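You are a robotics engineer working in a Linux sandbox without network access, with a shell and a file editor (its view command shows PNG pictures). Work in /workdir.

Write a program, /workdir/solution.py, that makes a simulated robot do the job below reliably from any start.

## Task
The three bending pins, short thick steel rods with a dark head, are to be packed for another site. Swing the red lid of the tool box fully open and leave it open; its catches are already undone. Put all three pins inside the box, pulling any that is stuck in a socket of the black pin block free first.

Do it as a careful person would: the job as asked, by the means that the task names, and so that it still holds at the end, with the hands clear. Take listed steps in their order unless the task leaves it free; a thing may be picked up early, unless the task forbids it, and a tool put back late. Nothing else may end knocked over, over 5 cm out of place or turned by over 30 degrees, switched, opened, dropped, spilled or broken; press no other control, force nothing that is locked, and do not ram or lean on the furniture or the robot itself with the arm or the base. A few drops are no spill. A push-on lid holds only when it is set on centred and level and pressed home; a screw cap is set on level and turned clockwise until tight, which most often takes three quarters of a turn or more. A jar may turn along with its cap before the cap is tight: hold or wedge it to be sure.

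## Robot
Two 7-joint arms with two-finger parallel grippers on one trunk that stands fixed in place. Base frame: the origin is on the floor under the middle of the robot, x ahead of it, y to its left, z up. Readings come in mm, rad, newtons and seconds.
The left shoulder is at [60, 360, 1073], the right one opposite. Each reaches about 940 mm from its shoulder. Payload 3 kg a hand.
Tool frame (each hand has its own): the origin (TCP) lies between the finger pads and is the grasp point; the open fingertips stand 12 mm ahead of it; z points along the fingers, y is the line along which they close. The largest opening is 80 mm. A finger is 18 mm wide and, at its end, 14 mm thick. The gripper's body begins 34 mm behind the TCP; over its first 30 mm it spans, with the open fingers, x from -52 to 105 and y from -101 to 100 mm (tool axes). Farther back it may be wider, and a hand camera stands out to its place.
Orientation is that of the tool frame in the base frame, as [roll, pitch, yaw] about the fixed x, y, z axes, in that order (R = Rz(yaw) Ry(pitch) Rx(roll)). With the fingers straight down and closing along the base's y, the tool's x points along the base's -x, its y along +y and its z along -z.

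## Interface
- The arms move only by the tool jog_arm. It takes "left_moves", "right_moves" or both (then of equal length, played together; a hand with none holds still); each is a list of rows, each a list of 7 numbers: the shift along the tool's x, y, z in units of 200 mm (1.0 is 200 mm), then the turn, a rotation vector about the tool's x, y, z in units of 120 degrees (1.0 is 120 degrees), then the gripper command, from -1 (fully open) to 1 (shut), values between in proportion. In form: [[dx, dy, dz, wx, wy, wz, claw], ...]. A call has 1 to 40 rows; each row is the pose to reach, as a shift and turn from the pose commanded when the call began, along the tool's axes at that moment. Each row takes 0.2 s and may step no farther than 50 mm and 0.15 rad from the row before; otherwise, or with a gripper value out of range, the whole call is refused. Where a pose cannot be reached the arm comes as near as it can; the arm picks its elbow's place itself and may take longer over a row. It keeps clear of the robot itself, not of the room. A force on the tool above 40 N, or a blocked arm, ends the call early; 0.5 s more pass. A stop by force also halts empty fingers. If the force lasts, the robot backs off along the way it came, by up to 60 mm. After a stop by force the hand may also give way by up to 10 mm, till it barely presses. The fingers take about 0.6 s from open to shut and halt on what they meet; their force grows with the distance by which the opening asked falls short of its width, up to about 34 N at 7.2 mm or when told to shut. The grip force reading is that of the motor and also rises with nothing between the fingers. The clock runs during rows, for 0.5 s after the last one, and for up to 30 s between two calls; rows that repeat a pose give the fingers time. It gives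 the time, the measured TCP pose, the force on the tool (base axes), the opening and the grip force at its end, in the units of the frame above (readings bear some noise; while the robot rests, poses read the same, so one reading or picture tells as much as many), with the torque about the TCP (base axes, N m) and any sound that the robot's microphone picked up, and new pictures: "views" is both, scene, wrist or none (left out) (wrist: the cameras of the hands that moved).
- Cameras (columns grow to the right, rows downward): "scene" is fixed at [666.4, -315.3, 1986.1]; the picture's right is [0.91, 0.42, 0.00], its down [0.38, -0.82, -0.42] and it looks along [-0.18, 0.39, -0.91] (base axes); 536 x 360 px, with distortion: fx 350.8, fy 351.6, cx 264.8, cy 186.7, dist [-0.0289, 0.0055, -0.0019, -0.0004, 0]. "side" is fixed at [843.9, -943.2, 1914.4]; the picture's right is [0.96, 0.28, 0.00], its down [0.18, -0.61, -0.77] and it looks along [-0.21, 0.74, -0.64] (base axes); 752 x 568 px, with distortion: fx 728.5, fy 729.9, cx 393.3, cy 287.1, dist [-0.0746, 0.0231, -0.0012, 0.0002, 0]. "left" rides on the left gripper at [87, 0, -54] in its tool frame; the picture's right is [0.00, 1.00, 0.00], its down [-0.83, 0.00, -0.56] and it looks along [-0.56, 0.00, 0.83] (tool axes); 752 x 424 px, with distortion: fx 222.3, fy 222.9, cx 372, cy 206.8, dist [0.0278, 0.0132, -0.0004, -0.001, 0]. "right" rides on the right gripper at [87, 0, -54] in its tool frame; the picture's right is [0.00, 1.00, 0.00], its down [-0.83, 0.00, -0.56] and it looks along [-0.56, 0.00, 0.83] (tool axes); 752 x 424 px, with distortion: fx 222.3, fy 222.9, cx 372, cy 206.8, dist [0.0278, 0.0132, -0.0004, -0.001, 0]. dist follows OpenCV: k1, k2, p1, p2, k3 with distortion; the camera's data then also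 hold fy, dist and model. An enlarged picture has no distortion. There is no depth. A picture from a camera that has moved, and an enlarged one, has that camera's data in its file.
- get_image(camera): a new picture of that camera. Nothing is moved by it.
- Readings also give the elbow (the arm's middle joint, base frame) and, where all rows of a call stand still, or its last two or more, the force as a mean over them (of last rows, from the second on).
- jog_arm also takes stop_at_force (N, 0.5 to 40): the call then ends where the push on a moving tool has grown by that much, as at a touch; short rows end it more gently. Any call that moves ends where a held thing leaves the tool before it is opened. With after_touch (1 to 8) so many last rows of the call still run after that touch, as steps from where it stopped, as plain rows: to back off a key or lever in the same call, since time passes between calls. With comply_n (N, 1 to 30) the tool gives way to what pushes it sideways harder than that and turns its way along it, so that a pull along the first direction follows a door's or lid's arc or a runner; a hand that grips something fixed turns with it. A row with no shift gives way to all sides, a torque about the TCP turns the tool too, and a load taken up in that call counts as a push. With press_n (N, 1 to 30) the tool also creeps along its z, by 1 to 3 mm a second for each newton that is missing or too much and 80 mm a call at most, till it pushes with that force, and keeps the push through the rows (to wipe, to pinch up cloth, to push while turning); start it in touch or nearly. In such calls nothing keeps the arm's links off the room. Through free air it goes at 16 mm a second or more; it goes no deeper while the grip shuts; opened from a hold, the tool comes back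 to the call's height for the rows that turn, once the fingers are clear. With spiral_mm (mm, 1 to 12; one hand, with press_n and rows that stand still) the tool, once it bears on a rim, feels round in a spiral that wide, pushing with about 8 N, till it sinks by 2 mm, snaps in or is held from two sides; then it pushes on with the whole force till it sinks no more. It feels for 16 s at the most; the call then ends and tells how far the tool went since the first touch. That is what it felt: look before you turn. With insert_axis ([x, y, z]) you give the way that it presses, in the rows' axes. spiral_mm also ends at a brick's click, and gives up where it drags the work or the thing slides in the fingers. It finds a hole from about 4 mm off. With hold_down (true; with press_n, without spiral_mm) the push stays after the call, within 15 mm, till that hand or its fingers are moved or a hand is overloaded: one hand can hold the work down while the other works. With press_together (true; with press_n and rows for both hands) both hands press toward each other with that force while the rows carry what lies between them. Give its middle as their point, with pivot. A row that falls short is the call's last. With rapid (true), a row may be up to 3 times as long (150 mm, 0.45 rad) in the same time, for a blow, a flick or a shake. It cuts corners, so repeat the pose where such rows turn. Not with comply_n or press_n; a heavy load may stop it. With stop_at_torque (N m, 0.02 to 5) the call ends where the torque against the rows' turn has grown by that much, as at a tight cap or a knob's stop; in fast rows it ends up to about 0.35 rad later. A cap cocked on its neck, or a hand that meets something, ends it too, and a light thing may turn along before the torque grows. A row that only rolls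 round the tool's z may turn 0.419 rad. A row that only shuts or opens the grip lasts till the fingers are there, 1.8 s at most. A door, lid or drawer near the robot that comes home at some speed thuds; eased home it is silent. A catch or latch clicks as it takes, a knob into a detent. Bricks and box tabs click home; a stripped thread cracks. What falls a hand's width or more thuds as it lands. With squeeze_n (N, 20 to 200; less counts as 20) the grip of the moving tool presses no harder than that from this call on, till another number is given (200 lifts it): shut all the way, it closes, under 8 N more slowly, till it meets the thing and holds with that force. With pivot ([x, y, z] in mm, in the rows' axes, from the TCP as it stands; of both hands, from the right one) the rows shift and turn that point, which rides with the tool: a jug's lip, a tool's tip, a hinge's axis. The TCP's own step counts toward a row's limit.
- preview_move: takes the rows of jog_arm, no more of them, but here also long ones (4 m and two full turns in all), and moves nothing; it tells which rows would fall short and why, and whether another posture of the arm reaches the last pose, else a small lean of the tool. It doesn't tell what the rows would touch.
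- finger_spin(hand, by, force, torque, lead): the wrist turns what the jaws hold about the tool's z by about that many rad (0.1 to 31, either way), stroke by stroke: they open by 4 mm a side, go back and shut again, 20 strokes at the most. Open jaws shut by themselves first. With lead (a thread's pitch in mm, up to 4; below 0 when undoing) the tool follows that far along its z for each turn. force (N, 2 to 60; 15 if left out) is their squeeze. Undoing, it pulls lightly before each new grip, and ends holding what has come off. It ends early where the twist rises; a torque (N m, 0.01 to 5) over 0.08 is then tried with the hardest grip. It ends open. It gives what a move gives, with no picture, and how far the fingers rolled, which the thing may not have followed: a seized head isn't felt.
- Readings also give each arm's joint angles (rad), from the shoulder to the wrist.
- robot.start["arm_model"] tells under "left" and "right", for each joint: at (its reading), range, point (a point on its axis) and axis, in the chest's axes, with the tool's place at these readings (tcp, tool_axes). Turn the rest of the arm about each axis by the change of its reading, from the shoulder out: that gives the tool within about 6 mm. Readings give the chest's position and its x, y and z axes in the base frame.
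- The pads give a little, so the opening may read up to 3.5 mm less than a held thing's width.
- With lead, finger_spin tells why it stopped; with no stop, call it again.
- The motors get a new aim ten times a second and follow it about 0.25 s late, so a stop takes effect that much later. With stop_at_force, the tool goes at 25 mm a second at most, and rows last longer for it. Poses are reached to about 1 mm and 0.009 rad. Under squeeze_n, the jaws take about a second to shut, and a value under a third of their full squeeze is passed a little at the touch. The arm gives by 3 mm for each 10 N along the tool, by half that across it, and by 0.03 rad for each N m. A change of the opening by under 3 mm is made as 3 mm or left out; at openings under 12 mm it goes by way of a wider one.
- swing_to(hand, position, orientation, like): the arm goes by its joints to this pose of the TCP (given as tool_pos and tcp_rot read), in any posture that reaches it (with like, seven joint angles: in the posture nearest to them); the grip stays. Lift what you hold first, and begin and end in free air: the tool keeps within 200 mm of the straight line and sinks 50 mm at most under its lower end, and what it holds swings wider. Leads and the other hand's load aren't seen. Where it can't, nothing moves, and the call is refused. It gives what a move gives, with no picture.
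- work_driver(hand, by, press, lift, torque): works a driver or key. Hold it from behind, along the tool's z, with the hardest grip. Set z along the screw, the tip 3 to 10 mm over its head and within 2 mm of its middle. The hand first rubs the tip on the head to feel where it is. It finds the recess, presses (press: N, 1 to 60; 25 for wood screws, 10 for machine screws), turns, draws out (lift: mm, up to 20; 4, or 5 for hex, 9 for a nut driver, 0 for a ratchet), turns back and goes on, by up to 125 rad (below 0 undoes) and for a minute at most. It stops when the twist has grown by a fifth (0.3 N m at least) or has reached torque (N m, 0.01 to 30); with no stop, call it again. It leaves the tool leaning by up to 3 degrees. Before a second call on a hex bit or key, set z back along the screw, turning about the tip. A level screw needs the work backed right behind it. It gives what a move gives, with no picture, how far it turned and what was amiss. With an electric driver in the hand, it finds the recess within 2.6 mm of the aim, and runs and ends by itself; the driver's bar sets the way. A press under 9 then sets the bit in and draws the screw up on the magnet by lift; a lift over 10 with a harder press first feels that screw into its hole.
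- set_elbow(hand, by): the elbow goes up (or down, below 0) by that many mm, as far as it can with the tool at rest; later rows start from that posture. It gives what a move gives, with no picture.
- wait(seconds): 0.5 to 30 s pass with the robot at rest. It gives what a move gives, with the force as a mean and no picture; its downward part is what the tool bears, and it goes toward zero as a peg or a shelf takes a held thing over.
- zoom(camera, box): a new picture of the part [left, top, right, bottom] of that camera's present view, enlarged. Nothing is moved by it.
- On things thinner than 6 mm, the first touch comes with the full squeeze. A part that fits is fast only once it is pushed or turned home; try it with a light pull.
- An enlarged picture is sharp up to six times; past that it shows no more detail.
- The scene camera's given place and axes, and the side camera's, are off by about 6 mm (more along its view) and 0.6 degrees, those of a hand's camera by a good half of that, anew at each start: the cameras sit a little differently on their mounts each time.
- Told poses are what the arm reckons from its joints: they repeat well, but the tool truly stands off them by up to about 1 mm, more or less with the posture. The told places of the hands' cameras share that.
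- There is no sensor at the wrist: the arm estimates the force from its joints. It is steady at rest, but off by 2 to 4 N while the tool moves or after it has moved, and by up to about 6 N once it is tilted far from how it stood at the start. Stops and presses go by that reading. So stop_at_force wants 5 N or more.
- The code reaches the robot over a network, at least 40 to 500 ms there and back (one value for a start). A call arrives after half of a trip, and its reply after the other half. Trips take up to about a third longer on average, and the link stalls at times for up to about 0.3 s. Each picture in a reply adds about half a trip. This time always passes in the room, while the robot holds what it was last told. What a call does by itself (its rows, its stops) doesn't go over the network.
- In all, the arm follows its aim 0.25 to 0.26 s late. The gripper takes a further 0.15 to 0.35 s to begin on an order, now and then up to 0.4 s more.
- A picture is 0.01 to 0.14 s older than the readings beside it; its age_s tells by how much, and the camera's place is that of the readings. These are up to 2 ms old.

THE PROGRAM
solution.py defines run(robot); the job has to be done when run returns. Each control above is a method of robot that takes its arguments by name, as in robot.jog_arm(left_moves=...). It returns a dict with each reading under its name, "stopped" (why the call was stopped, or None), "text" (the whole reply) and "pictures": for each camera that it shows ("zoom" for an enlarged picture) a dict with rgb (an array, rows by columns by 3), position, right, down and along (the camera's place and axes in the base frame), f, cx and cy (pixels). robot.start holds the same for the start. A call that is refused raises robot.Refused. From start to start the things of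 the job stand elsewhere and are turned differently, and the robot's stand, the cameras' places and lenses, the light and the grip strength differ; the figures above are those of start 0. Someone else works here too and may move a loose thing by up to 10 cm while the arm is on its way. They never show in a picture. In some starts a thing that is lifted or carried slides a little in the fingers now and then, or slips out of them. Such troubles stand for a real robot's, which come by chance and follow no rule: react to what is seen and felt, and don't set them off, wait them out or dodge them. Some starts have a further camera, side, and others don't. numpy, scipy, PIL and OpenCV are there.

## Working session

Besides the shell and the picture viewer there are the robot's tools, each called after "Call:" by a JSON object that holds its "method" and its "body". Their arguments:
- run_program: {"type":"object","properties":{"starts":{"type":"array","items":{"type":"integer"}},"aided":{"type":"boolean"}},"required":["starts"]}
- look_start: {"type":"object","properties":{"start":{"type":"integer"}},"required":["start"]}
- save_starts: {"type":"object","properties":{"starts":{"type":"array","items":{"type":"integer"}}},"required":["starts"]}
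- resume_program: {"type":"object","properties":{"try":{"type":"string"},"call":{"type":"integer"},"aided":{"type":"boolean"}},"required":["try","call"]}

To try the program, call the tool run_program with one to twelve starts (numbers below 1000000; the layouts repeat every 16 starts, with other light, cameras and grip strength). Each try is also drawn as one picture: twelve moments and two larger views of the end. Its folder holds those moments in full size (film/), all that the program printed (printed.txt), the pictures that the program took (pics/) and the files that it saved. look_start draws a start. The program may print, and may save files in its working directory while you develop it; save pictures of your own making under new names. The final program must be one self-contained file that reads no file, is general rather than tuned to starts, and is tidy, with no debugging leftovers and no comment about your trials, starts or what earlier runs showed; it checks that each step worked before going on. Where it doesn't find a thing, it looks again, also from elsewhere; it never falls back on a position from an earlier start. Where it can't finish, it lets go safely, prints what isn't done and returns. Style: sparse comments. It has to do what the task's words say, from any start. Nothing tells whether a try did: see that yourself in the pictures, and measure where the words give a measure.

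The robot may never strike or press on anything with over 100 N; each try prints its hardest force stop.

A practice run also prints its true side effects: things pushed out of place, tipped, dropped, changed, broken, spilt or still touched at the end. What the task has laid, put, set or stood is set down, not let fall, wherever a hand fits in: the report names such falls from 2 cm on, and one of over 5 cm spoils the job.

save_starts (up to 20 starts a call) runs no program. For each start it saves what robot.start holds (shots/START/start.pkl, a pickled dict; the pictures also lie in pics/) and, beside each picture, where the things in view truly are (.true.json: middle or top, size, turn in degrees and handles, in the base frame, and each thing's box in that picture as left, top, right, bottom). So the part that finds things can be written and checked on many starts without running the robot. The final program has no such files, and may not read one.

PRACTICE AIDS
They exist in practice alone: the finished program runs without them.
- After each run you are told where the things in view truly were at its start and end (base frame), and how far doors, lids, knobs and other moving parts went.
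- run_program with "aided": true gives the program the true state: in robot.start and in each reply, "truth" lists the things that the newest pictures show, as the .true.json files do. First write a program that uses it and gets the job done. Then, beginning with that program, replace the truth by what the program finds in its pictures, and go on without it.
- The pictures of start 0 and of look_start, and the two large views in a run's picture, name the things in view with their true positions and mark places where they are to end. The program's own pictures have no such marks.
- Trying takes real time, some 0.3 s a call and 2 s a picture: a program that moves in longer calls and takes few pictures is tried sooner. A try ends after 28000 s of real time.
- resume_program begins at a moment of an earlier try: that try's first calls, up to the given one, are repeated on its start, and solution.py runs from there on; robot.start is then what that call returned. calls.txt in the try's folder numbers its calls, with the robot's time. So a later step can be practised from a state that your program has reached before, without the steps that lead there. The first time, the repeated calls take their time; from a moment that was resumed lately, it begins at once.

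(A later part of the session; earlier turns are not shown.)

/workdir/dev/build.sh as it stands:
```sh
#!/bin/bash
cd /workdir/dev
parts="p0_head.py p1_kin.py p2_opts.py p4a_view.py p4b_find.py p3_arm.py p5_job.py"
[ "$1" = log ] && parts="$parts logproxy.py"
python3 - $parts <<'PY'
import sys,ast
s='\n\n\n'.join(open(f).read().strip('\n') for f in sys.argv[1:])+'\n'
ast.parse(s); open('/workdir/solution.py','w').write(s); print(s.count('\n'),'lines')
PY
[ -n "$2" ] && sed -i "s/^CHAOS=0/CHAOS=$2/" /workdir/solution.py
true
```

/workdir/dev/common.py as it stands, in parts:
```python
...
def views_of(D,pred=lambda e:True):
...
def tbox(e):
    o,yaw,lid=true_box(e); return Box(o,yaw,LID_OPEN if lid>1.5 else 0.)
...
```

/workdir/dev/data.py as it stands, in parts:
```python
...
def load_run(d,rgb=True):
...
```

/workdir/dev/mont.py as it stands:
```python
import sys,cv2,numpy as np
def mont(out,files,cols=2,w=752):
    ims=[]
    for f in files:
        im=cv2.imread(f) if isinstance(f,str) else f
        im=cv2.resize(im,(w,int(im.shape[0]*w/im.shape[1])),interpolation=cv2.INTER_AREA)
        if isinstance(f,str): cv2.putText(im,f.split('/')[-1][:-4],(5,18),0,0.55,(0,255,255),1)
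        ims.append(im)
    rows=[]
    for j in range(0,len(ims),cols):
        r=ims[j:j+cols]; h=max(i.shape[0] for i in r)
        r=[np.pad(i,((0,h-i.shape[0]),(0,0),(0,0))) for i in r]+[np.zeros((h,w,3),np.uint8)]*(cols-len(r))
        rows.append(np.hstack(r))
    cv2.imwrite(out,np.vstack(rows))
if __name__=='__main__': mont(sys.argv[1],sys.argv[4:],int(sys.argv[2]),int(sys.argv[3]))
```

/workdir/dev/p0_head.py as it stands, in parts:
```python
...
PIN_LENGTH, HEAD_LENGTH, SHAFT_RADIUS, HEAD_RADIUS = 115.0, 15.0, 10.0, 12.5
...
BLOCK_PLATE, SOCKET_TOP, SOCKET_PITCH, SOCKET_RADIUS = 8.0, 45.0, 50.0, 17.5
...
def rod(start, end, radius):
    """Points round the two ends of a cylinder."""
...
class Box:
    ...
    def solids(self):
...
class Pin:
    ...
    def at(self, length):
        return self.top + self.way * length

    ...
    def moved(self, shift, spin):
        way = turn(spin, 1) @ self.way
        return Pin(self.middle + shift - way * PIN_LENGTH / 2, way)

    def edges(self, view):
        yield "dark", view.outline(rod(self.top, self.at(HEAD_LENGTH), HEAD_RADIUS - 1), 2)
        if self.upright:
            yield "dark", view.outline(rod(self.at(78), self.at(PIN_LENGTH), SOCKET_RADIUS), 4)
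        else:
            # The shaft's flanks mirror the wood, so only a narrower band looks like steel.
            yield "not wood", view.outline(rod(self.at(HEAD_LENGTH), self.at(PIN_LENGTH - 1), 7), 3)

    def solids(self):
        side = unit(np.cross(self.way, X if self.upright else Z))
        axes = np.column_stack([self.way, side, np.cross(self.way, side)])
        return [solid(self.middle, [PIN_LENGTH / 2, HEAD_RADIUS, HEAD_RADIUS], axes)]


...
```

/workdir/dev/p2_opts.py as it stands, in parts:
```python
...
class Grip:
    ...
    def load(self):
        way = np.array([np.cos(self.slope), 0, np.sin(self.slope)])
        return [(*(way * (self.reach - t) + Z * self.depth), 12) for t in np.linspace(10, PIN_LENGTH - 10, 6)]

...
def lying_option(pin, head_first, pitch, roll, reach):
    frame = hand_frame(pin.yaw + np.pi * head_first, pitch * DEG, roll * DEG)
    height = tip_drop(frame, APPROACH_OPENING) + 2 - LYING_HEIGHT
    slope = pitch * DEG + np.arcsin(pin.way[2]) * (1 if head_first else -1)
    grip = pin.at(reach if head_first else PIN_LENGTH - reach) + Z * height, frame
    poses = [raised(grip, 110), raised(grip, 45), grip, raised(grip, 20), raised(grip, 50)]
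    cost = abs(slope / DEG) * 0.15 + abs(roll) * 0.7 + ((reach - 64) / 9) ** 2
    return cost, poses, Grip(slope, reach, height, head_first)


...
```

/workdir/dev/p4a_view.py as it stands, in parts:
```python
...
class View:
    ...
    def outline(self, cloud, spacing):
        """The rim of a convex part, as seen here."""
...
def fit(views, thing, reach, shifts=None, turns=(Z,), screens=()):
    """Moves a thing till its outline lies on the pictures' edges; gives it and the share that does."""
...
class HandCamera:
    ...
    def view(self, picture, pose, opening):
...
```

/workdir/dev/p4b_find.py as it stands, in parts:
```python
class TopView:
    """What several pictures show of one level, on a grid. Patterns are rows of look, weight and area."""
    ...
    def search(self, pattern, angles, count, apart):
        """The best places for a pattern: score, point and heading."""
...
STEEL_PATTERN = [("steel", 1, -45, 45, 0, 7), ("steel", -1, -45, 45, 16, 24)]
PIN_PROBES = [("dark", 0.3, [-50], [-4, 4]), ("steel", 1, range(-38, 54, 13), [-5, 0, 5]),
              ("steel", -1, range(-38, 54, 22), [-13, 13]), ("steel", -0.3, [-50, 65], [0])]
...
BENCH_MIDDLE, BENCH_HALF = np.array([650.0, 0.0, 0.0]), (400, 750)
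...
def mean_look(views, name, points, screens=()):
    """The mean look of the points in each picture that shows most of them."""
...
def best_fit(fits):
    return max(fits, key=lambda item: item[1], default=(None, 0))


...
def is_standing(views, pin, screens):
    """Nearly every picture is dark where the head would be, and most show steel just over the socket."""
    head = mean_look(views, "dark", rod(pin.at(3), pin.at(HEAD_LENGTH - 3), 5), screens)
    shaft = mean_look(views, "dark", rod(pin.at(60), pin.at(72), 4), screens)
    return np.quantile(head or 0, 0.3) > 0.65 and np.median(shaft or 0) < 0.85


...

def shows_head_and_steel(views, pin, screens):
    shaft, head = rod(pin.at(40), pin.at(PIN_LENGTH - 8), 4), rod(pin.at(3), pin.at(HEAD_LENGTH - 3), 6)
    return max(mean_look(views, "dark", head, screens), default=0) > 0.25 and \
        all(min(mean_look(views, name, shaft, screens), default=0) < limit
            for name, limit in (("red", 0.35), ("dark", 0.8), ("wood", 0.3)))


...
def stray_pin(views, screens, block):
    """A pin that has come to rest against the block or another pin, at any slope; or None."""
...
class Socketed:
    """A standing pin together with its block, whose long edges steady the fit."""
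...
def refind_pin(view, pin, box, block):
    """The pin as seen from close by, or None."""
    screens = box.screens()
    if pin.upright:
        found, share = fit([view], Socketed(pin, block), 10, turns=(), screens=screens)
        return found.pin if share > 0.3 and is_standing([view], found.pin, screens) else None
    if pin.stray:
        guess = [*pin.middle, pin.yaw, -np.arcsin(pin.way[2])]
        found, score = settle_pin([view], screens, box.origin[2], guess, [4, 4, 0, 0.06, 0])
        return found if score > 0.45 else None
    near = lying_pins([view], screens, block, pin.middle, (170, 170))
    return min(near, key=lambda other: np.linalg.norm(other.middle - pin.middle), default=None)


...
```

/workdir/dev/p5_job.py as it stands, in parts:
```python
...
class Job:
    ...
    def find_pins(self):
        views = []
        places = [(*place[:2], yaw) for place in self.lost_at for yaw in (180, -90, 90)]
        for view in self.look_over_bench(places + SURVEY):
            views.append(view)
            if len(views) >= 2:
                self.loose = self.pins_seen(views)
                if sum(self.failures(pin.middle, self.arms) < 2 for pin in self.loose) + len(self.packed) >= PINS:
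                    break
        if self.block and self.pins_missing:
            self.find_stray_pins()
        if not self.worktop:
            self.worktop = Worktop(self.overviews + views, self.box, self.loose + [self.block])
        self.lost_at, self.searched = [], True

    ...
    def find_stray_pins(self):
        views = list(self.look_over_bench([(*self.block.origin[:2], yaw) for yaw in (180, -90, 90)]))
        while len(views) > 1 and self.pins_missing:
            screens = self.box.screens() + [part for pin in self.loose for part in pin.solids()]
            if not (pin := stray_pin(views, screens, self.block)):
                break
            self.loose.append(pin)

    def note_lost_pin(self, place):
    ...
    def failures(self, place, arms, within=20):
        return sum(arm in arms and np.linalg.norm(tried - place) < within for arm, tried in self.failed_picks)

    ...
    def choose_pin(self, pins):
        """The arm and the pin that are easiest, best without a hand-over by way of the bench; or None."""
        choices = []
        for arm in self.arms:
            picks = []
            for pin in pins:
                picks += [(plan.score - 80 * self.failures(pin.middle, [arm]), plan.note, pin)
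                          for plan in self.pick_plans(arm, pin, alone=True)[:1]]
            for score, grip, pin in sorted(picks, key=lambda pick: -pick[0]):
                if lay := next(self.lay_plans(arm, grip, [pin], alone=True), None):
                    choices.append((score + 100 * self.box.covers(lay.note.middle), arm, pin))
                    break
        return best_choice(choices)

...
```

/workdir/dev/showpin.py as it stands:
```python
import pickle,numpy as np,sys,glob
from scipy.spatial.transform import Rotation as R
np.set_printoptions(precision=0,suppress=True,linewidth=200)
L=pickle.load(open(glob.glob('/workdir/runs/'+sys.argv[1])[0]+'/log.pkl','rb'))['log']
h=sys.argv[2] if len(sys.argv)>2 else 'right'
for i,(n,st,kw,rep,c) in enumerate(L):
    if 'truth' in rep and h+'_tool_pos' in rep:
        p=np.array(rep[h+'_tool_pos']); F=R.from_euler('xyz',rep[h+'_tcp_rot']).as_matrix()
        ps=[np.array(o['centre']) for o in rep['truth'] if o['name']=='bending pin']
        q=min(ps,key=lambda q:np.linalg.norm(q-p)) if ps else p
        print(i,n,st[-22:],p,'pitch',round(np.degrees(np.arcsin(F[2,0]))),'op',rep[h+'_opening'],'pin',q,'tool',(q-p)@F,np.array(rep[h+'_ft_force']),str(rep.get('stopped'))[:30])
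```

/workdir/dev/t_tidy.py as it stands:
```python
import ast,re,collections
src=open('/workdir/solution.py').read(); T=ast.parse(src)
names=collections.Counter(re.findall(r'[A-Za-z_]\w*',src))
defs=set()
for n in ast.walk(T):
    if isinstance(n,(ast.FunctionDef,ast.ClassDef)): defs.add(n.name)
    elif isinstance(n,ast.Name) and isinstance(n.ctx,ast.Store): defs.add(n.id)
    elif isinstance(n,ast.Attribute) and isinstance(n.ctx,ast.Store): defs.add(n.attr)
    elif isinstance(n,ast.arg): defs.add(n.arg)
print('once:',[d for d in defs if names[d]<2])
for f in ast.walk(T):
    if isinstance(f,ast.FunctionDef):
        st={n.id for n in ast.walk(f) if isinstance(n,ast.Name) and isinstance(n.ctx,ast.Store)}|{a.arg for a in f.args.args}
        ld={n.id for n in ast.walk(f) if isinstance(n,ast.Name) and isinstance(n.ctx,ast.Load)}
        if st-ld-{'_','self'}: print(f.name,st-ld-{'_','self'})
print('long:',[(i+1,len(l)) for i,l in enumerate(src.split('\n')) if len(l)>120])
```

View /workdir/runs/046_start213/film.png

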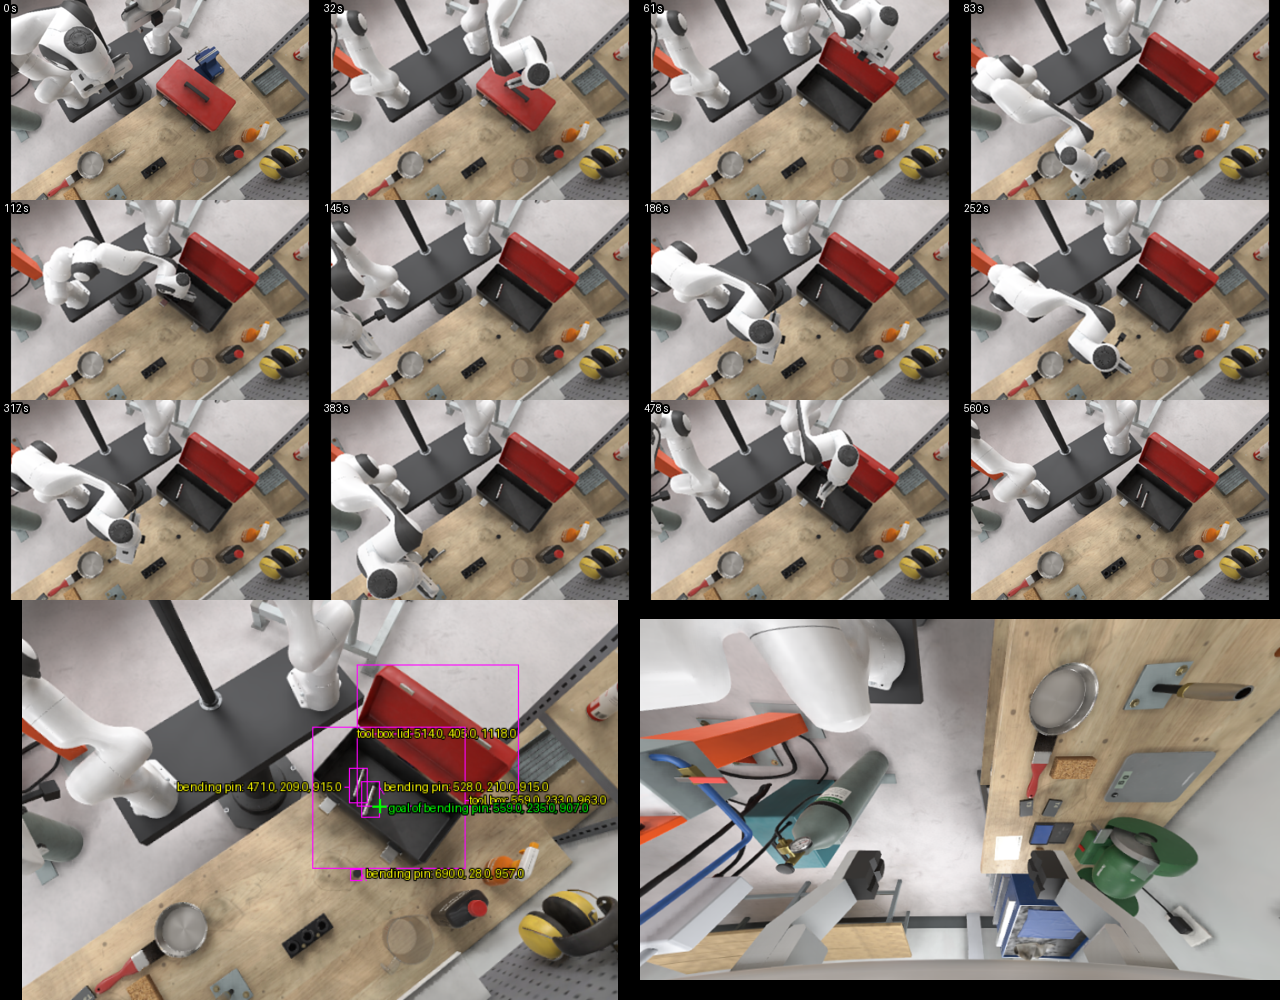

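```bash
cd /workdir/dev && python3 showpin.py '046_start213' left | awk '$1>=178 && $1<=208' | cut -c1-160; ls ../runs/046_start213/pics | grep png | tr '\n' ' '; python3 showlog.py ../runs/046_start213 | grep get_ | cut -c1-90
```

```text
178 swing_to _pin/pick/travel/swing [ 622. -213. 1188.] pitch 30 op 80.0 pin [ 570. -317.  910.] tool [-45.  91. 284.] [ 1.  3. -2.] None
179 swing_to _pin/pick/travel/swing [ 568. -299. 1030.] pitch 30 op 80.0 pin [ 570. -317.  910.] tool [-45.  16. 112.] [1. 2. 1.] None
180 jog_arm n/pick/set_fingers/jog [ 569. -299. 1032.] pitch 30 op 41.8 pin [ 570. -317.  910.] tool [-45.  16. 113.] [0. 1. 1.] None
182 jog_arm tep/fetch_pin/pick/jog [ 570. -299.  966.] pitch 30 op 41.8 pin [ 570. -317.  910.] tool [-13.   8.  57.] [-2.  2.  0.] None
184 jog_arm tep/fetch_pin/pick/jog [ 570. -299.  922.] pitch 30 op 41.8 pin [ 570. -317.  910.] tool [10.  2. 19.] [ 0.  2. -0.] None
185 jog_arm n/pick/set_fingers/jog [ 570. -299.  922.] pitch 30 op 18.3 pin [ 572. -317.  910.] tool [10. -0. 19.] [1. 2. 0.] None
186 jog_arm pin/pick/pull_free/jog [ 570. -299.  972.] pitch 30 op 18.3 pin [ 572. -317.  960.] tool [10.  0. 19.] [ 0.  2. -2.] None
187 swing_to _step/lay/travel/swing [ 611. -197.  972.] pitch 21 op 18.6 pin [ 609. -212.  954.] tool [ 7.  0. 22.] [ 1.  2. -4.] None
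188 swing_to _step/lay/travel/swing [622. -38. 971.] pitch 10 op 18.3 pin [618. -49. 949.] tool [ 4. -0. 25.] [-0.  2. -3.] None
189 swing_to _step/lay/travel/swing [ 617.   59. 1081.] pitch 2 op 18.3 pin [ 614.   51. 1055.] tool [ 2. -0. 27.] [-1.  2. -2.] None
190 swing_to _step/lay/travel/swing [ 545.  206. 1119.] pitch 0 op 18.3 pin [ 557.  189. 1090.] tool [-21.  -0.  29.] [-1.  0. -4.] None
192 jog_arm empt/next_step/lay/jog [545. 206. 988.] pitch 0 op 18.0 pin [556. 189. 965.] tool [-20.  -1.  23.] [ 1.  3. -4.] stopped in row 20 (left hand):
193 jog_arm empt/next_step/lay/jog [ 546.  205. 1120.] pitch 0 op 18.0 pin [ 557.  188. 1097.] tool [-20.  -0.  23.] [-0.  0. -5.] None
194 swing_to _step/lay/travel/swing [ 605.  238. 1148.] pitch 27 op 18.0 pin [ 607.  230. 1118.] tool [-21.  -0.  23.] [ 1.  1. -2.] None
196 jog_arm empt/next_step/lay/jog [610. 225. 989.] pitch 19 op 18.3 pin [611. 222. 963.] tool [-11.  -0.  23.] [ 1.  2. -2.] stopped in row 24 (left hand):
197 jog_arm empt/next_step/lay/jog [ 610.  225. 1149.] pitch 19 op 18.3 pin [ 611.  222. 1123.] tool [-11.   0.  24.] [-0.  3. -4.] None
198 swing_to _step/lay/travel/swing [ 629.  273. 1157.] pitch 27 op 18.3 pin [ 629.  273. 1131.] tool [-12.   0.  24.] [ 2.  1. -4.] None
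200 jog_arm empt/next_step/lay/jog [640. 234. 986.] pitch 14 op 18.3 pin [639. 237. 962.] tool [-3. -1. 24.] [ 1.  3. -3.] stopped in row 29 (left hand):
201 jog_arm empt/next_step/lay/jog [ 640.  235. 1158.] pitch 14 op 18.3 pin [ 639.  238. 1133.] tool [-3.  0. 25.] [ 0.  2. -4.] None
202 swing_to _step/lay/travel/swing [ 509.  231. 1154.] pitch 27 op 18.3 pin [ 504.  238. 1131.] tool [-3. -0. 25.] [ 2.  3. -2.] None
204 jog_arm empt/next_step/lay/jog [532. 199. 926.] pitch 0 op 18.3 pin [526. 208. 916.] tool [11. -0. 10.] [-1.  2. -2.] None
205 jog_arm ep/lay/set_fingers/jog [533. 199. 925.] pitch 0 op 30.2 pin [528. 210. 915.] tool [12.  3. 10.] [-0.  2. -1.] None
206 jog_arm empt/next_step/lay/jog [ 533.  198. 1154.] pitch 0 op 30.2 pin [528. 210. 915.] tool [ 14.   3. 239.] [0. 2. 1.] None
208 swing_to _box/look/travel/swing [ 546.  196. 1229.] pitch 0 op 30.2 pin [528. 210. 915.] tool [ 14.  18. 314.] [ 2.  5. -2.] None
000_left.png 000_right.png 000_scene.png 000_side.png 004_left.png 009_right.png 011_right.png 019_left.png 021_left.png 039_left.png 047_right.png 050_right.png 060_right.png 065_right.png 071_right.png 074_right.png 088_left.png 091_left.png 094_left.png 099_left.png 105_right.png 107_right.png 111_right.png 114_right.png 117_right.png 121_left.png 124_left.png 128_right.png 132_right.png 136_right.png 143_right.png 145_right.png 156_left.png 162_right.png 165_right.png 170_right.png 173_right.png 175_right.png 179_right.png 182_right.png 184_right.png 189_left.png 192_left.png 197_right.png 200_right.png 204_right.png 215_left.png 218_left.png 226_left.png 231_left.png 235_left.png 240_left.png 244_left.png 249_left.png 254_right.png 256_right.png 259_right.png 263_right.png 265_right.png 269_left.png 272_left.png 277_right.png 280_right.png 284_right.png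 3  get_ l attempt/next_step/take_stock/find_box/look_at_box/look cpu0.0 [[748, -230, 965],
7  get_ r attempt/next_step/find_pins/look_over_bench/look cpu0.0 [[748, -230, 965], [748,
9  get_ r attempt/next_step/find_pins/look_over_bench/look cpu0.0 [[748, -230, 965], [748,
15  get_ l attempt/next_step/open_lid/reach_for_tab cpu0.0 [[748, -230, 965], [748, -130, 
17  get_ l attempt/next_step/open_lid/reach_for_tab cpu0.0 [[748, -230, 965], [748, -130, 
30  get_ l attempt/next_step/take_stock/find_box/look_at_box/look cpu0.0 [[748, -230, 965]
36  get_ r attempt/next_step/fetch_pin/pick/aim_at_pin cpu0.0 [[748, -230, 965], [748, -13
38  get_ r attempt/next_step/fetch_pin/pick/aim_at_pin cpu0.0 [[748, -230, 965], [748, -13
46  get_ r attempt/next_step/lay cpu0.0 [[467, 214, 1112], [748, -130, 965], [570, -317, 9
50  get_ r attempt/next_step/lay cpu0.0 [[471, 209, 915], [748, -130, 965], [570, -317, 91
55  get_ r attempt/next_step/fetch_pin/pick/aim_at_pin cpu0.0 [[471, 209, 915], [748, -130
57  get_ r attempt/next_step/fetch_pin/pick/aim_at_pin cpu0.0 [[471, 209, 915], [748, -130
69  get_ l attempt/next_step/take_stock/find_box/look_at_box/look cpu0.0 [[471, 209, 915],
71  get_ l attempt/next_step/find_pins/look_over_bench/look cpu0.0 [[471, 209, 915], [690,
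74  get_ l attempt/next_step/find_pins/look_over_bench/look cpu0.0 [[471, 209, 915], [690,
78  get_ l attempt/next_step/find_pins/look_over_bench/look cpu0.0 [[471, 209, 915], [690,
83  get_ r attempt/next_step/find_pins/look_over_bench/look cpu0.0 [[471, 209, 915], [690,
85  get_ r attempt/next_step/find_pins/look_over_bench/look cpu0.0 [[471, 209, 915], [690,
88  get_ r attempt/next_step/find_pins/look_over_bench/look cpu0.0 [[471, 209, 915], [690,
91  get_ r attempt/next_step/find_pins/look_over_bench/look cpu0.0 [[471, 209, 915], [690,
93  get_ r attempt/next_step/find_pins/look_over_bench/look cpu0.0 [[471, 209, 915], [690,
97  get_ l attempt/next_step/find_pins/look_over_bench/look cpu0.0 [[471, 209, 915], [690,
99  get_ l attempt/next_step/find_pins/look_over_bench/look cpu0.0 [[471, 209, 915], [690,
103  get_ r attempt/next_step/find_pins/find_stray_pins/look_over_bench/look cpu0.0 [[471,
106  get_ r attempt/next_step/find_pins/find_stray_pins/look_over_bench/look cpu0.0 [[471,
110  get_ r attempt/next_step/find_pins/find_stray_pins/look_over_bench/look cpu0.0 [[471,
116  get_ r attempt/next_step/fetch_pin/pick/aim_at_pin cpu0.0 [[471, 209, 915], [690, 28,
118  get_ r attempt/next_step/fetch_pin/pick/aim_at_pin cpu0.0 [[471, 209, 915], [690, 28,
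128  get_ l attempt/next_step/take_stock/find_box/look_at_box/look cpu0.0 [[471, 209, 915]
133  get_ r attempt/next_step/find_pins/look_over_bench/look cpu0.0 [[471, 209, 915], [690
136  get_ r attempt/next_step/find_pins/look_over_bench/look cpu0.0 [[471, 209, 915], [690
140  get_ r attempt/next_step/find_pins/look_over_bench/look cpu0.0 [[471, 209, 915], [690
143  get_ r attempt/next_step/find_pins/look_over_bench/look cpu0.0 [[471, 209, 915], [690
145  get_ r attempt/next_step/find_pins/look_over_bench/look cpu0.0 [[471, 209, 915], [690
148  get_ r attempt/next_step/find_pins/look_over_bench/look cpu0.0 [[471, 209, 915], [690
151  get_ r attempt/next_step/find_pins/look_over_bench/look cpu0.0 [[471, 209, 915], [690
153  get_ r attempt/next_step/find_pins/look_over_bench/look cpu0.0 [[471, 209, 915], [690
157  get_ l attempt/next_step/find_pins/look_over_bench/look cpu0.0 [[471, 209, 915], [690
160  get_ l attempt/next_step/find_pins/look_over_bench/look cpu0.0 [[471, 209, 915], [690
164  get_ r attempt/next_step/find_pins/find_stray_pins/look_over_bench/look cpu0.0 [[471,
167  get_ r attempt/next_step/find_pins/find_stray_pins/look_over_bench/look cpu0.0 [[471,
171  get_ r attempt/next_step/find_pins/find_stray_pins/look_over_bench/look cpu0.0 [[471,
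181  get_ l attempt/next_step/fetch_pin/pick/aim_at_pin cpu0.0 [[471, 209, 915], [690, 28,
183  get_ l attempt/next_step/fetch_pin/pick/aim_at_pin cpu0.0 [[471, 209, 915], [690, 28,
191  get_ l attempt/next_step/lay cpu0.0 [[471, 209, 915], [690, 28, 957], [557, 189, 1090
195  get_ l attempt/next_step/lay cpu0.0 [[471, 209, 915], [690, 28, 957], [607, 230, 1118
199  get_ l attempt/next_step/lay cpu0.0 [[471, 209, 915], [690, 28, 957], [629, 273, 1131
203  get_ l attempt/next_step/lay cpu0.0 [[471, 209, 915], [690, 28, 957], [504, 238, 1131
207  get_ l attempt/next_step/lay cpu0.0 [[471, 209, 915], [690, 28, 957], [528, 210, 915]
211  get_ l attempt/next_step/take_stock/find_box/look_at_box/look cpu0.0 [[471, 209, 915]
216  get_ r attempt/next_step/find_pins/look_over_bench/look cpu0.0 [[471, 209, 915], [690
218  get_ r attempt/next_step/find_pins/look_over_bench/look cpu0.0 [[471, 209, 915], [690
221  get_ r attempt/next_step/find_pins/look_over_bench/look cpu0.0 [[471, 209, 915], [690
224  get_ r attempt/next_step/find_pins/look_over_bench/look cpu0.0 [[471, 209, 915], [690
226  get_ r attempt/next_step/find_pins/look_over_bench/look cpu0.0 [[471, 209, 915], [690
230  get_ l attempt/next_step/find_pins/look_over_bench/look cpu0.0 [[471, 209, 915], [690
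233  get_ l attempt/next_step/find_pins/look_over_bench/look cpu0.0 [[471, 209, 915], [690
237  get_ r attempt/next_step/find_pins/find_stray_pins/look_over_bench/look cpu0.0 [[471,
240  get_ r attempt/next_step/find_pins/find_stray_pins/look_over_bench/look cpu0.0 [[471,
244  get_ r attempt/next_step/find_pins/find_stray_pins/look_over_bench/look cpu0.0 [[471,
```

```bash
cd /workdir/dev && cat > t_up0.py <<'E'
import json,glob,sys,numpy as np,cv2
d=sys.argv[1]; P=np.array(eval(sys.argv[2]),float); lo,hi=int(sys.argv[3]),int(sys.argv[4])
tiles=[]
for f in sorted(glob.glob(f'/workdir/runs/{d}/pics/*.json')):
    n=int(f.split('/')[-1].split('_')[0])
    if not lo<=n<=hi or 'true' in f: continue
    c=json.load(open(f)); A=np.array([c['right'],c['down'],c['along']]); l=A@(P-c['position'])
    if l[2]<20: continue
    u,v=c['cx']+c['f']*l[0]/l[2],c['cy']+c['f']*l[1]/l[2]
    if not(0<u<752 and 0<v<424): continue
    im=cv2.imread(f[:-5]+'.png'); t=cv2.resize(cv2.getRectSubPix(im,(100,100),(u,v)),None,fx=3,fy=3,interpolation=cv2.INTER_CUBIC)
    cv2.putText(t,f'{n} {np.round(c["position"]-P).astype(int)}',(3,14),0,0.45,(0,255,255),1); tiles.append(t)
while len(tiles)%5: tiles.append(tiles[0]*0)
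cv2.imwrite('/tmp/up.png',np.vstack([np.hstack(tiles[i:i+5]) for i in range(0,len(tiles),5)]))
E
python3 t_up0.py 046_start213 "[690,28,957]" 88 136
```

```text
(no output)
```

View /tmp/up.png

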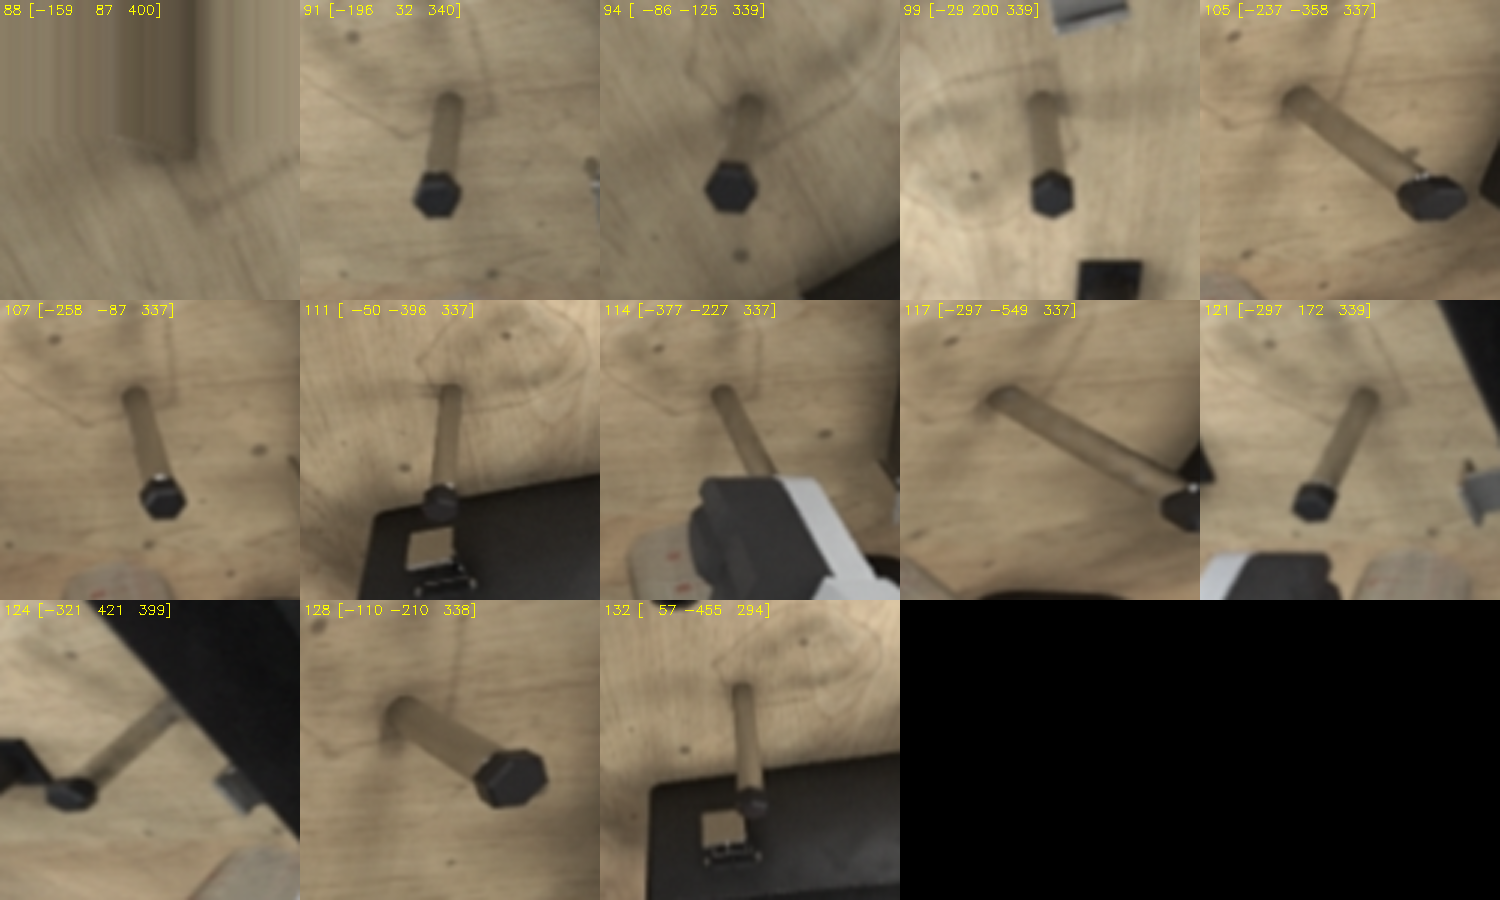

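```bash
cd /workdir/dev && cat t_lean0.py t_lean1.py; df -h /workdir | tail -1
```

```text
exec(open('/workdir/dev/common.py').read())
out=[]
for r in sys.argv[2:]:
    E=views_of(load_run(r),lambda e:'look_over' in e['tag'] or 'aim_at_pin' in e['tag'] or 'aim' in e['tag'].split('/'))
    for e in E[:40]:
        v=e['view']
        out.append({k:e[k] for k in('run','i','cam','tag','truth','known','opening','file')}|{'pic':{k:x for k,x in e['pic'].items() if k!='rgb'},'mount':(v.place,v.axes),'wood':e['camera'].wood})
pickle.dump(out,open(sys.argv[1],'wb')); print(len(out))
exec(open('/workdir/dev/common.py').read())
from itertools import groupby
def mk(e):
    p=dict(e['pic']); p['rgb']=cv2.imread(e['file'])[:,:,::-1].copy(); v=View(p,e['wood']); v.place,v.axes=e['mount']; v.opening=e['opening']; return v
exec(open('/workdir/dev/p4b_find.py').read().replace('return pin if score > 0.6 else None','return pin,score'))
BL={0:(798,-80),1:(698,-130),2:(698,-130),3:None}
rng=np.random.default_rng(0); np.set_printoptions(precision=0)
for f in sys.argv[1:]:
  E=pickle.load(open(f,'rb'))
  for r,g in groupby(E,key=lambda e:e['run']):
    g=list(g); sv=[e for e in g if 'look_over' in e['tag']]
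    T0=pickle.load(open(f'/workdir/runs/{r}/log.pkl','rb'))['log'][0][3]['truth']
    st={tuple(o['centre']) for o in T0+[o for e in sv[:2] for o in e['truth']] if o['name']=='bending pin' and 960<o['centre'][2]<990}
    if len(st)!=2: continue
    blk=np.mean(list(st),0); block=Block(np.array([*blk[:2],900.]),np.pi/2)
    groups=[]
    for e in sv:
        if groups and e['i']-groups[-1][-1]['i']<9 and len(groups[-1])<3: groups[-1].append(e)
        else: groups.append([e])
    for G in groups:
        if len(G)<2: continue
        vs=[mk(e) for e in G]; box=tbox(G[-1])
        true={tuple(o['centre']):o for e in G for o in e['truth'] if o['name']=='bending pin' and not box.covers(np.array(o['centre']))}
        standing=standing_pins(vs,box,block); screens=box.screens()+[s for p in standing for s in p.solids()]
        lying=lying_pins(vs,screens,block,BENCH_MIDDLE+Z*911,BENCH_HALF); known=standing+lying
        rest=[o for c,o in true.items() if min([np.linalg.norm(p.middle-c) for p in known],default=99)>12 and np.abs(np.array(c)-block.origin).max()<200]
        wrong=[p.middle-block.origin for p in known if min([np.linalg.norm(p.middle-c) for c in true],default=99)>12 and p.middle[0]<blk[0]+110]
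        t=time.time(); pin,score=stray_pin(vs,screens+[s for p in lying for s in p.solids()],block)
        if rest or score>0.4 or wrong:
            print(r,G[0]['i'],len(G),f'{score:.2f}',pin.middle-block.origin,round(pin.yaw/DEG),round(-np.arcsin(pin.way[2])/DEG),'|',[((np.array(o['centre'])-block.origin).astype(int).tolist(),int((o['yaw']+270)%360-180),90-o['tilt']) for o in rest],'WRONG' if wrong else '',wrong or '',f'{time.time()-t:.1f}s',flush=True)
/dev/vda        252G  6.2G   76G   8% /
```

```bash
cd /workdir/dev && cat common.py; python3 - <<'E'
s=open('p4b_find.py').read()
s=s.replace('''PIN_PROBES =''','''HEAD_PATTERN = [("dark", 1, -8, 8, 0, 8), ("dark", -0.5, -26, 26, 19, 26),
                ("dark", -0.25, 19, 26, 0, 26), ("dark", -0.25, -26, -19, 0, 26)]
PIN_PROBES =''')
s=s.replace('''def shows_head_and_steel(''','''def pin_on_end(views, screens, bench):
    """A pin that stands free on the bench, or None. Its head is a dark spot, and its shaft mirrors the wood."""
    top = TopView(views, BENCH_MIDDLE + Z * (bench + PIN_LENGTH - HEAD_LENGTH / 2), BENCH_HALF, screens)
    found = []
    for score, place, _ in top.search(HEAD_PATTERN, [0.0], 6, 30):
        pin, share = fit(views, Pin(place + Z * HEAD_LENGTH / 2, -Z, stray=True), 6, turns=(), screens=screens)
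        shaft = mean_look(views, "wood", rod(pin.at(60), pin.at(PIN_LENGTH - 10), 4), screens)
        DBG.append((pin.top, score, share, len(shaft), np.median(shaft or 0), is_standing(views, pin, screens)))
        if len(shaft) > 2 and np.median(shaft) > 0.6 and is_standing(views, pin, screens):
            found.append((pin, score + share))
    pin, score = best_fit(found)
    return pin if score > 1.2 else None


def shows_head_and_steel(''')
open('p4b_find.py','w').write(s)
s=open('p0_head.py').read()
old='''        return Pin(self.middle + shift - way * PIN_LENGTH / 2, way)
'''
assert old in s
s=s.replace(old,'''        return Pin(self.middle + shift - way * PIN_LENGTH / 2, way, self.stray)
''')
old='''        if self.upright:
            yield "dark", view.outline(rod(self.at(78), self.at(PIN_LENGTH), SOCKET_RADIUS), 4)
        else:
            # The shaft's flanks mirror the wood, so only a narrower band looks like steel.
            yield "not wood", view.outline(rod(self.at(HEAD_LENGTH), self.at(PIN_LENGTH - 1), 7), 3)
'''
new='''        if not self.upright:  # the shaft's flanks mirror the wood, so only a narrower band looks like steel
            yield "not wood", view.outline(rod(self.at(HEAD_LENGTH), self.at(PIN_LENGTH - 1), 7), 3)
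        elif not self.stray:
            yield "dark", view.outline(rod(self.at(78), self.at(PIN_LENGTH), SOCKET_RADIUS), 4)
'''
assert old in s
open('p0_head.py','w').write(s.replace(old,new))
E
```

```text
import sys,time; sys.path.insert(0,'/workdir/dev')
from data import *
from mont import mont
import os
exec(''.join(open(f'/workdir/dev/{f}.py').read() for f in ['p0_head','p4a_view','p4b_find'] if os.path.exists(f'/workdir/dev/{f}.py')))
def views_of(D,pred=lambda e:True):
    cams={}; out=[]
    for e in D:
        if e['cam'] in('left','right'):
            c=cams.setdefault(e['cam'],None) or HandCamera(e['pic']); cams[e['cam']]=c
            if pred(e) or len(c.mounts)<3:
                e['view']=c.view(e['pic'],e['pose'],e['opening']); e['camera']=c
                if pred(e): out.append(e)
    return out
def tbox(e):
    o,yaw,lid=true_box(e); return Box(o,yaw,LID_OPEN if lid>1.5 else 0.)
def tpins(e):
    return [(np.array(o['centre'],float),o['tilt'],o['yaw']) for o in e.get('pins',e['truth']) if o['name']=='bending pin']
def draw(e,things,scale=2,crop=None):
    im=cv2.resize(e['pic']['rgb'][:,:,::-1],None,fx=scale,fy=scale,interpolation=cv2.INTER_CUBIC); v=e['view']
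    for t in things:
        for nm,(a,b) in t.edges(v):
            uv,seen=v.project(a)
            for u in ((uv+.5)*scale-.5)[seen]: cv2.circle(im,tuple(np.round(u).astype(int)),1,(0,255,0),-1)
    if crop is not None:
        u=((v.project(crop[0][None])[0][0]+.5)*scale).astype(int); w,h=crop[1:]
        im=np.pad(im,((h,h),(w,w),(0,0))); u=np.clip(u,0,[752*scale-1,424*scale-1]); im=im[u[1]+h//2:u[1]+h//2+h,u[0]+w//2:u[0]+w//2+w].copy()
    cv2.putText(im,f"{e['run'][-6:]} {e['i']}{e['cam'][0]}",(5,18),0,.55,(0,255,255),1)
    return im

import textwrap; exec(textwrap.dedent(open('/workdir/dev/onlevel.txt').read())); View.on_level=on_level
Box.holds=lambda s,p: bool(s.covers(p)) and p[2]<s.origin[2]+RIM
def wrap(a): return (a/DEG+180)%360-180
```

```bash
cd /workdir/dev && cat > t_up1.py <<'E'
exec(open('/workdir/dev/common.py').read())
np.set_printoptions(precision=0,suppress=True)
for r in sys.argv[1:]:
    E=views_of(load_run(r),lambda e:'look_over' in e['tag'])
    groups=[]
    for e in E:
        if 'stray' in e['tag']: continue
        if groups and e['i']-groups[-1][-1]['i']<9: groups[-1].append(e)
        else: groups.append([e])
    for G in groups:
        if len(G)<3: continue
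        vs=[e['view'] for e in G]; box=tbox(G[-1]); DBG=[]
        true={tuple(int(v) for v in o['centre']) for e in G for o in e['truth'] if o['name']=='bending pin'}
        screens=box.screens()+[s for c in true if 960<c[2]<970 for s in Pin(np.array(c)+Z*57.5,-Z).solids()]
        t=time.time(); pin=pin_on_end(vs,screens,900.)
        print(r,G[0]['i'],len(G),'FOUND %s'%pin.middle if pin else None,f'{time.time()-t:.1f}s',' '.join(f'{p[:2]} {s:.2f}+{h:.2f} n{n} w{w:.1f} {"S" if st else "-"};' for p,s,h,n,w,st in DBG if s+h>0.9),flush=True)
E
timeout 550 python3 t_up1.py 046_start213 046_start230 046_start243 046_start1057 046_start208 045_start326 045_start328 2>&1 | cut -c1-260
```

```text
046_start213 71 10 FOUND [689.  27. 958.] 1.8s [689.  27.] 0.88+0.90 n10 w1.0 S; [448. 694.] 0.79+0.57 n1 w0.6 -; [622. 580.] 0.53+0.67 n1 w0.7 -;
046_start213 133 10 FOUND [686.  26. 958.] 1.8s [448. 696.] 0.76+0.59 n1 w0.6 -; [686.  26.] 0.74+0.81 n9 w1.0 S; [912. 242.] 0.65+0.49 n3 w0.0 -; [908. 210.] 0.65+0.52 n3 w0.0 -; [846. 159.] 0.59+0.43 n4 w0.6 S; [895. 183.] 0.57+0.48 n3 w0.0 -;
046_start213 216 7 FOUND [686.  26. 958.] 1.3s [448. 695.] 0.84+0.59 n1 w0.6 S; [686.  26.] 0.76+0.85 n7 w1.0 S; [910. 210.] 0.67+0.46 n2 w0.0 -; [912. 241.] 0.65+0.49 n2 w0.0 -; [847. 159.] 0.61+0.45 n4 w0.6 S; [908. 178.] 0.61+0.48 n2 w0.0 -;
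046_start230 48 3 None 0.7s [792.  38.] 0.56+0.53 n1 w1.0 S;
046_start230 83 10 None 2.3s [345.  77.] 0.77+0.54 n3 w0.0 S; [909. 233.] 0.70+0.58 n3 w0.0 -; [896. 204.] 0.61+0.54 n1 w0.1 -; [455. 660.] 0.60+0.45 n2 w0.2 -;
046_start230 140 7 None 1.5s [344.  77.] 0.76+0.65 n1 w0.0 S; [911. 232.] 0.69+0.63 n2 w0.0 -; [454. 655.] 0.67+0.37 n2 w0.2 -; [848. 236.] 0.64+0.35 n2 w0.7 -; [900. 208.] 0.59+0.47 n1 w0.0 -;
046_start230 200 7 None 1.5s [346.  76.] 0.77+0.65 n1 w0.0 S; [911. 232.] 0.72+0.59 n2 w0.0 -; [455. 661.] 0.69+0.47 n2 w0.2 -; [898. 207.] 0.61+0.49 n1 w0.1 -; [858. 158.] 0.59+0.39 n2 w0.6 -;
046_start230 255 10 None 2.0s [912. 230.] 0.72+0.55 n2 w0.0 -; [783. 227.] 0.68+0.38 n0 w0.0 S; [898. 210.] 0.61+0.49 n1 w0.1 -; [857. 158.] 0.61+0.39 n1 w0.5 -; [912. 164.] 0.59+0.41 n2 w0.0 -;
046_start243 131 5 None 1.1s [394.  40.] 0.67+0.38 n3 w0.0 S; [805.  68.] 0.58+0.75 n1 w1.0 S; [797. 470.] 0.54+0.71 n0 w0.0 -;
046_start243 186 10 None 2.0s [452. 687.] 0.66+0.37 n1 w0.6 -; [907. 294.] 0.63+0.48 n2 w0.0 -; [854. 205.] 0.61+0.36 n1 w1.0 S; [905. 204.] 0.61+0.61 n1 w0.0 -; [894. 263.] 0.60+0.54 n1 w0.0 -;
046_start208 57 3 None 0.7s [958. 328.] 0.69+0.69 n0 w0.0 -; [ 831. -336.] 0.68+0.27 n3 w0.5 -; [946. 298.] 0.59+0.45 n0 w0.0 S;
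045_start326 101 3 None 0.7s [789.  35.] 0.54+0.53 n1 w1.0 S;
045_start328 144 10 None 1.8s [450. 678.] 0.72+0.51 n2 w0.2 -; [911. 291.] 0.65+0.43 n0 w0.0 -; [895. 258.] 0.64+0.45 n0 w0.0 -; [906. 228.] 0.63+0.51 n1 w0.0 -; [898. 200.] 0.62+0.70 n1 w0.2 -; [844. 120.] 0.58+0.57 n4 w1.0 S;
```

```bash
cd /workdir/dev && python3 - <<'E'
import re
s=open('p4b_find.py').read()
s=re.sub(r'        DBG.append.*\n','',s)
s=s.replace("top.search(HEAD_PATTERN, [0.0], 6, 30)","top.search(HEAD_PATTERN, [0.0], 10, 30)").replace("return pin if score > 1.2 else None","return pin if score > 1.35 else None")
old='''        found, share = fit([view], Socketed(pin, block), 10, turns=(), screens=screens)
        return found.pin if share > 0.3 and is_standing([view], found.pin, screens) else None
'''
new='''        found, share = fit([view], pin if pin.stray else Socketed(pin, block), 10, turns=(), screens=screens)
        found = found if pin.stray else found.pin
        return found if share > 0.3 and is_standing([view], found, screens) else None
'''
assert old in s
open('p4b_find.py','w').write(s.replace(old,new))
s=open('p5_job.py').read()
old='''        if self.block and self.pins_missing:
            self.find_stray_pins()
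'''
new='''        while self.pins_missing and (pin := pin_on_end(views, self.screens(), self.bench)):
            self.loose.append(pin)
        if self.block and self.pins_missing:
            self.find_stray_pins()
'''
assert old in s; s=s.replace(old,new)
old='''        while len(views) > 1 and self.pins_missing:
            screens = self.box.screens() + [part for pin in self.loose for part in pin.solids()]
            if not (pin := stray_pin(views, screens, self.block)):
                break
            self.loose.append(pin)
'''
new='''        while len(views) > 1 and self.pins_missing and (pin := stray_pin(views, self.screens(), self.block)):
            self.loose.append(pin)

    def screens(self):
        return self.box.screens() + [part for pin in self.loose for part in pin.solids()]
'''
assert old in s; s=s.replace(old,new)
old="plan.score - 80 * self.failures(pin.middle, [arm]), plan.note"
assert old in s; s=s.replace(old,"plan.score - 20 * self.failures(pin.middle, [arm]) ** 2, plan.note")
open('p5_job.py','w').write(s)
s=open('p2_opts.py').read()
old="((reach - 64) / 9) ** 2"
assert old in s; s=s.replace(old,"((reach - (60 if head_first else 64)) / 7) ** 2")
open('p2_opts.py','w').write(s)
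E
./build.sh final && python3 t_tidy.py; ./build.sh log; sed -n 72,78p ../runs/046_start213/calls.txt
```

```text
1740 lines
once: ['run']
long: []
1777 lines
72 154.4 s swing_to
73 156.2 s swing_to
74 156.2 s get_image
75 160.1 s swing_to
76 163.0 s swing_to
77 165.1 s swing_to
78 165.1 s get_image
```

Call:
{"method": "resume_program", "body": {"try": "046_start213", "call": 74, "aided": true}}

```text
start 213: the program ran to its end; ended at 513 s after 169 calls; force stops 0; side effects: none; picture: runs/047_start213/film.png
truly, at the start (base frame, mm): tool box lid middle [560.0, 232.0, 1067.0], turned to -0.0 degrees (shut 0.0, open 105.0); bending pin middle [748.0, -230.0, 965.0], turned 0.0 degrees; tool box middle [559.0, 234.0, 963.0], turned 15.0 degrees; bending pin middle [748.0, -130.0, 965.0], turned 0.0 degrees; bending pin middle [570.0, -317.0, 910.0], turned 0.0 degrees
truly, at the end (base frame, mm): tool box lid middle [514.0, 405.0, 1118.0], turned to 105.0 degrees (shut 0.0, open 105.0); bending pin middle [471.0, 209.0, 915.0], turned -144.0 degrees; tool box middle [559.0, 233.0, 963.0], turned 15.0 degrees; bending pin middle [532.0, 226.0, 915.0], turned 13.0 degrees; bending pin middle [602.0, 222.0, 915.0], turned 12.0 degrees; vice jaw middle [408.0, 460.0, 970.0], slid to -0.0 (shut 0.0, open 80.0); vice screw bar middle [333.0, 460.0, 946.0], turned to -0.0 degrees (shut 0.0, open 200.0)
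truly, parts that move: tool box lid turns from 0 (shut) to 105 (open) degrees: -0 at the start, -0 to 105 on the way, 105 at the end; left tool box catch turns from 0 (shut) to 90 (open) degrees: 90 at the start, 90 to 90 on the way, 90 at the end; right tool box catch turns from 0 (shut) to 90 (open) degrees: 90 at the start, 90 to 90 on the way, 90 at the end; vice jaw slides from 0 (shut) to 80 (open) mm: -0 at the start, -0 to -0 on the way, -0 at the end; vice screw bar turns from 0 (shut) to 200 (open) degrees: -0 at the start, -0 to -0 on the way, -0 at the end; anti-spatter spray bottle trigger turns from 0 (shut) to 20 (open) degrees: -0 at the start, -0 to -0 on the way, -0 at the end; left workbench drawer slides from 0 (shut) to 415 (open) mm: 0 at the start, 0 to 0 on the way, 0 at the end
resumed ['chest position', 'chest axes', 'arm_model']
Trouble: the pin slipped out of the fingers
Trouble: the pin slipped out of the fingers
Done: the lid is open and the pins are in the box
```

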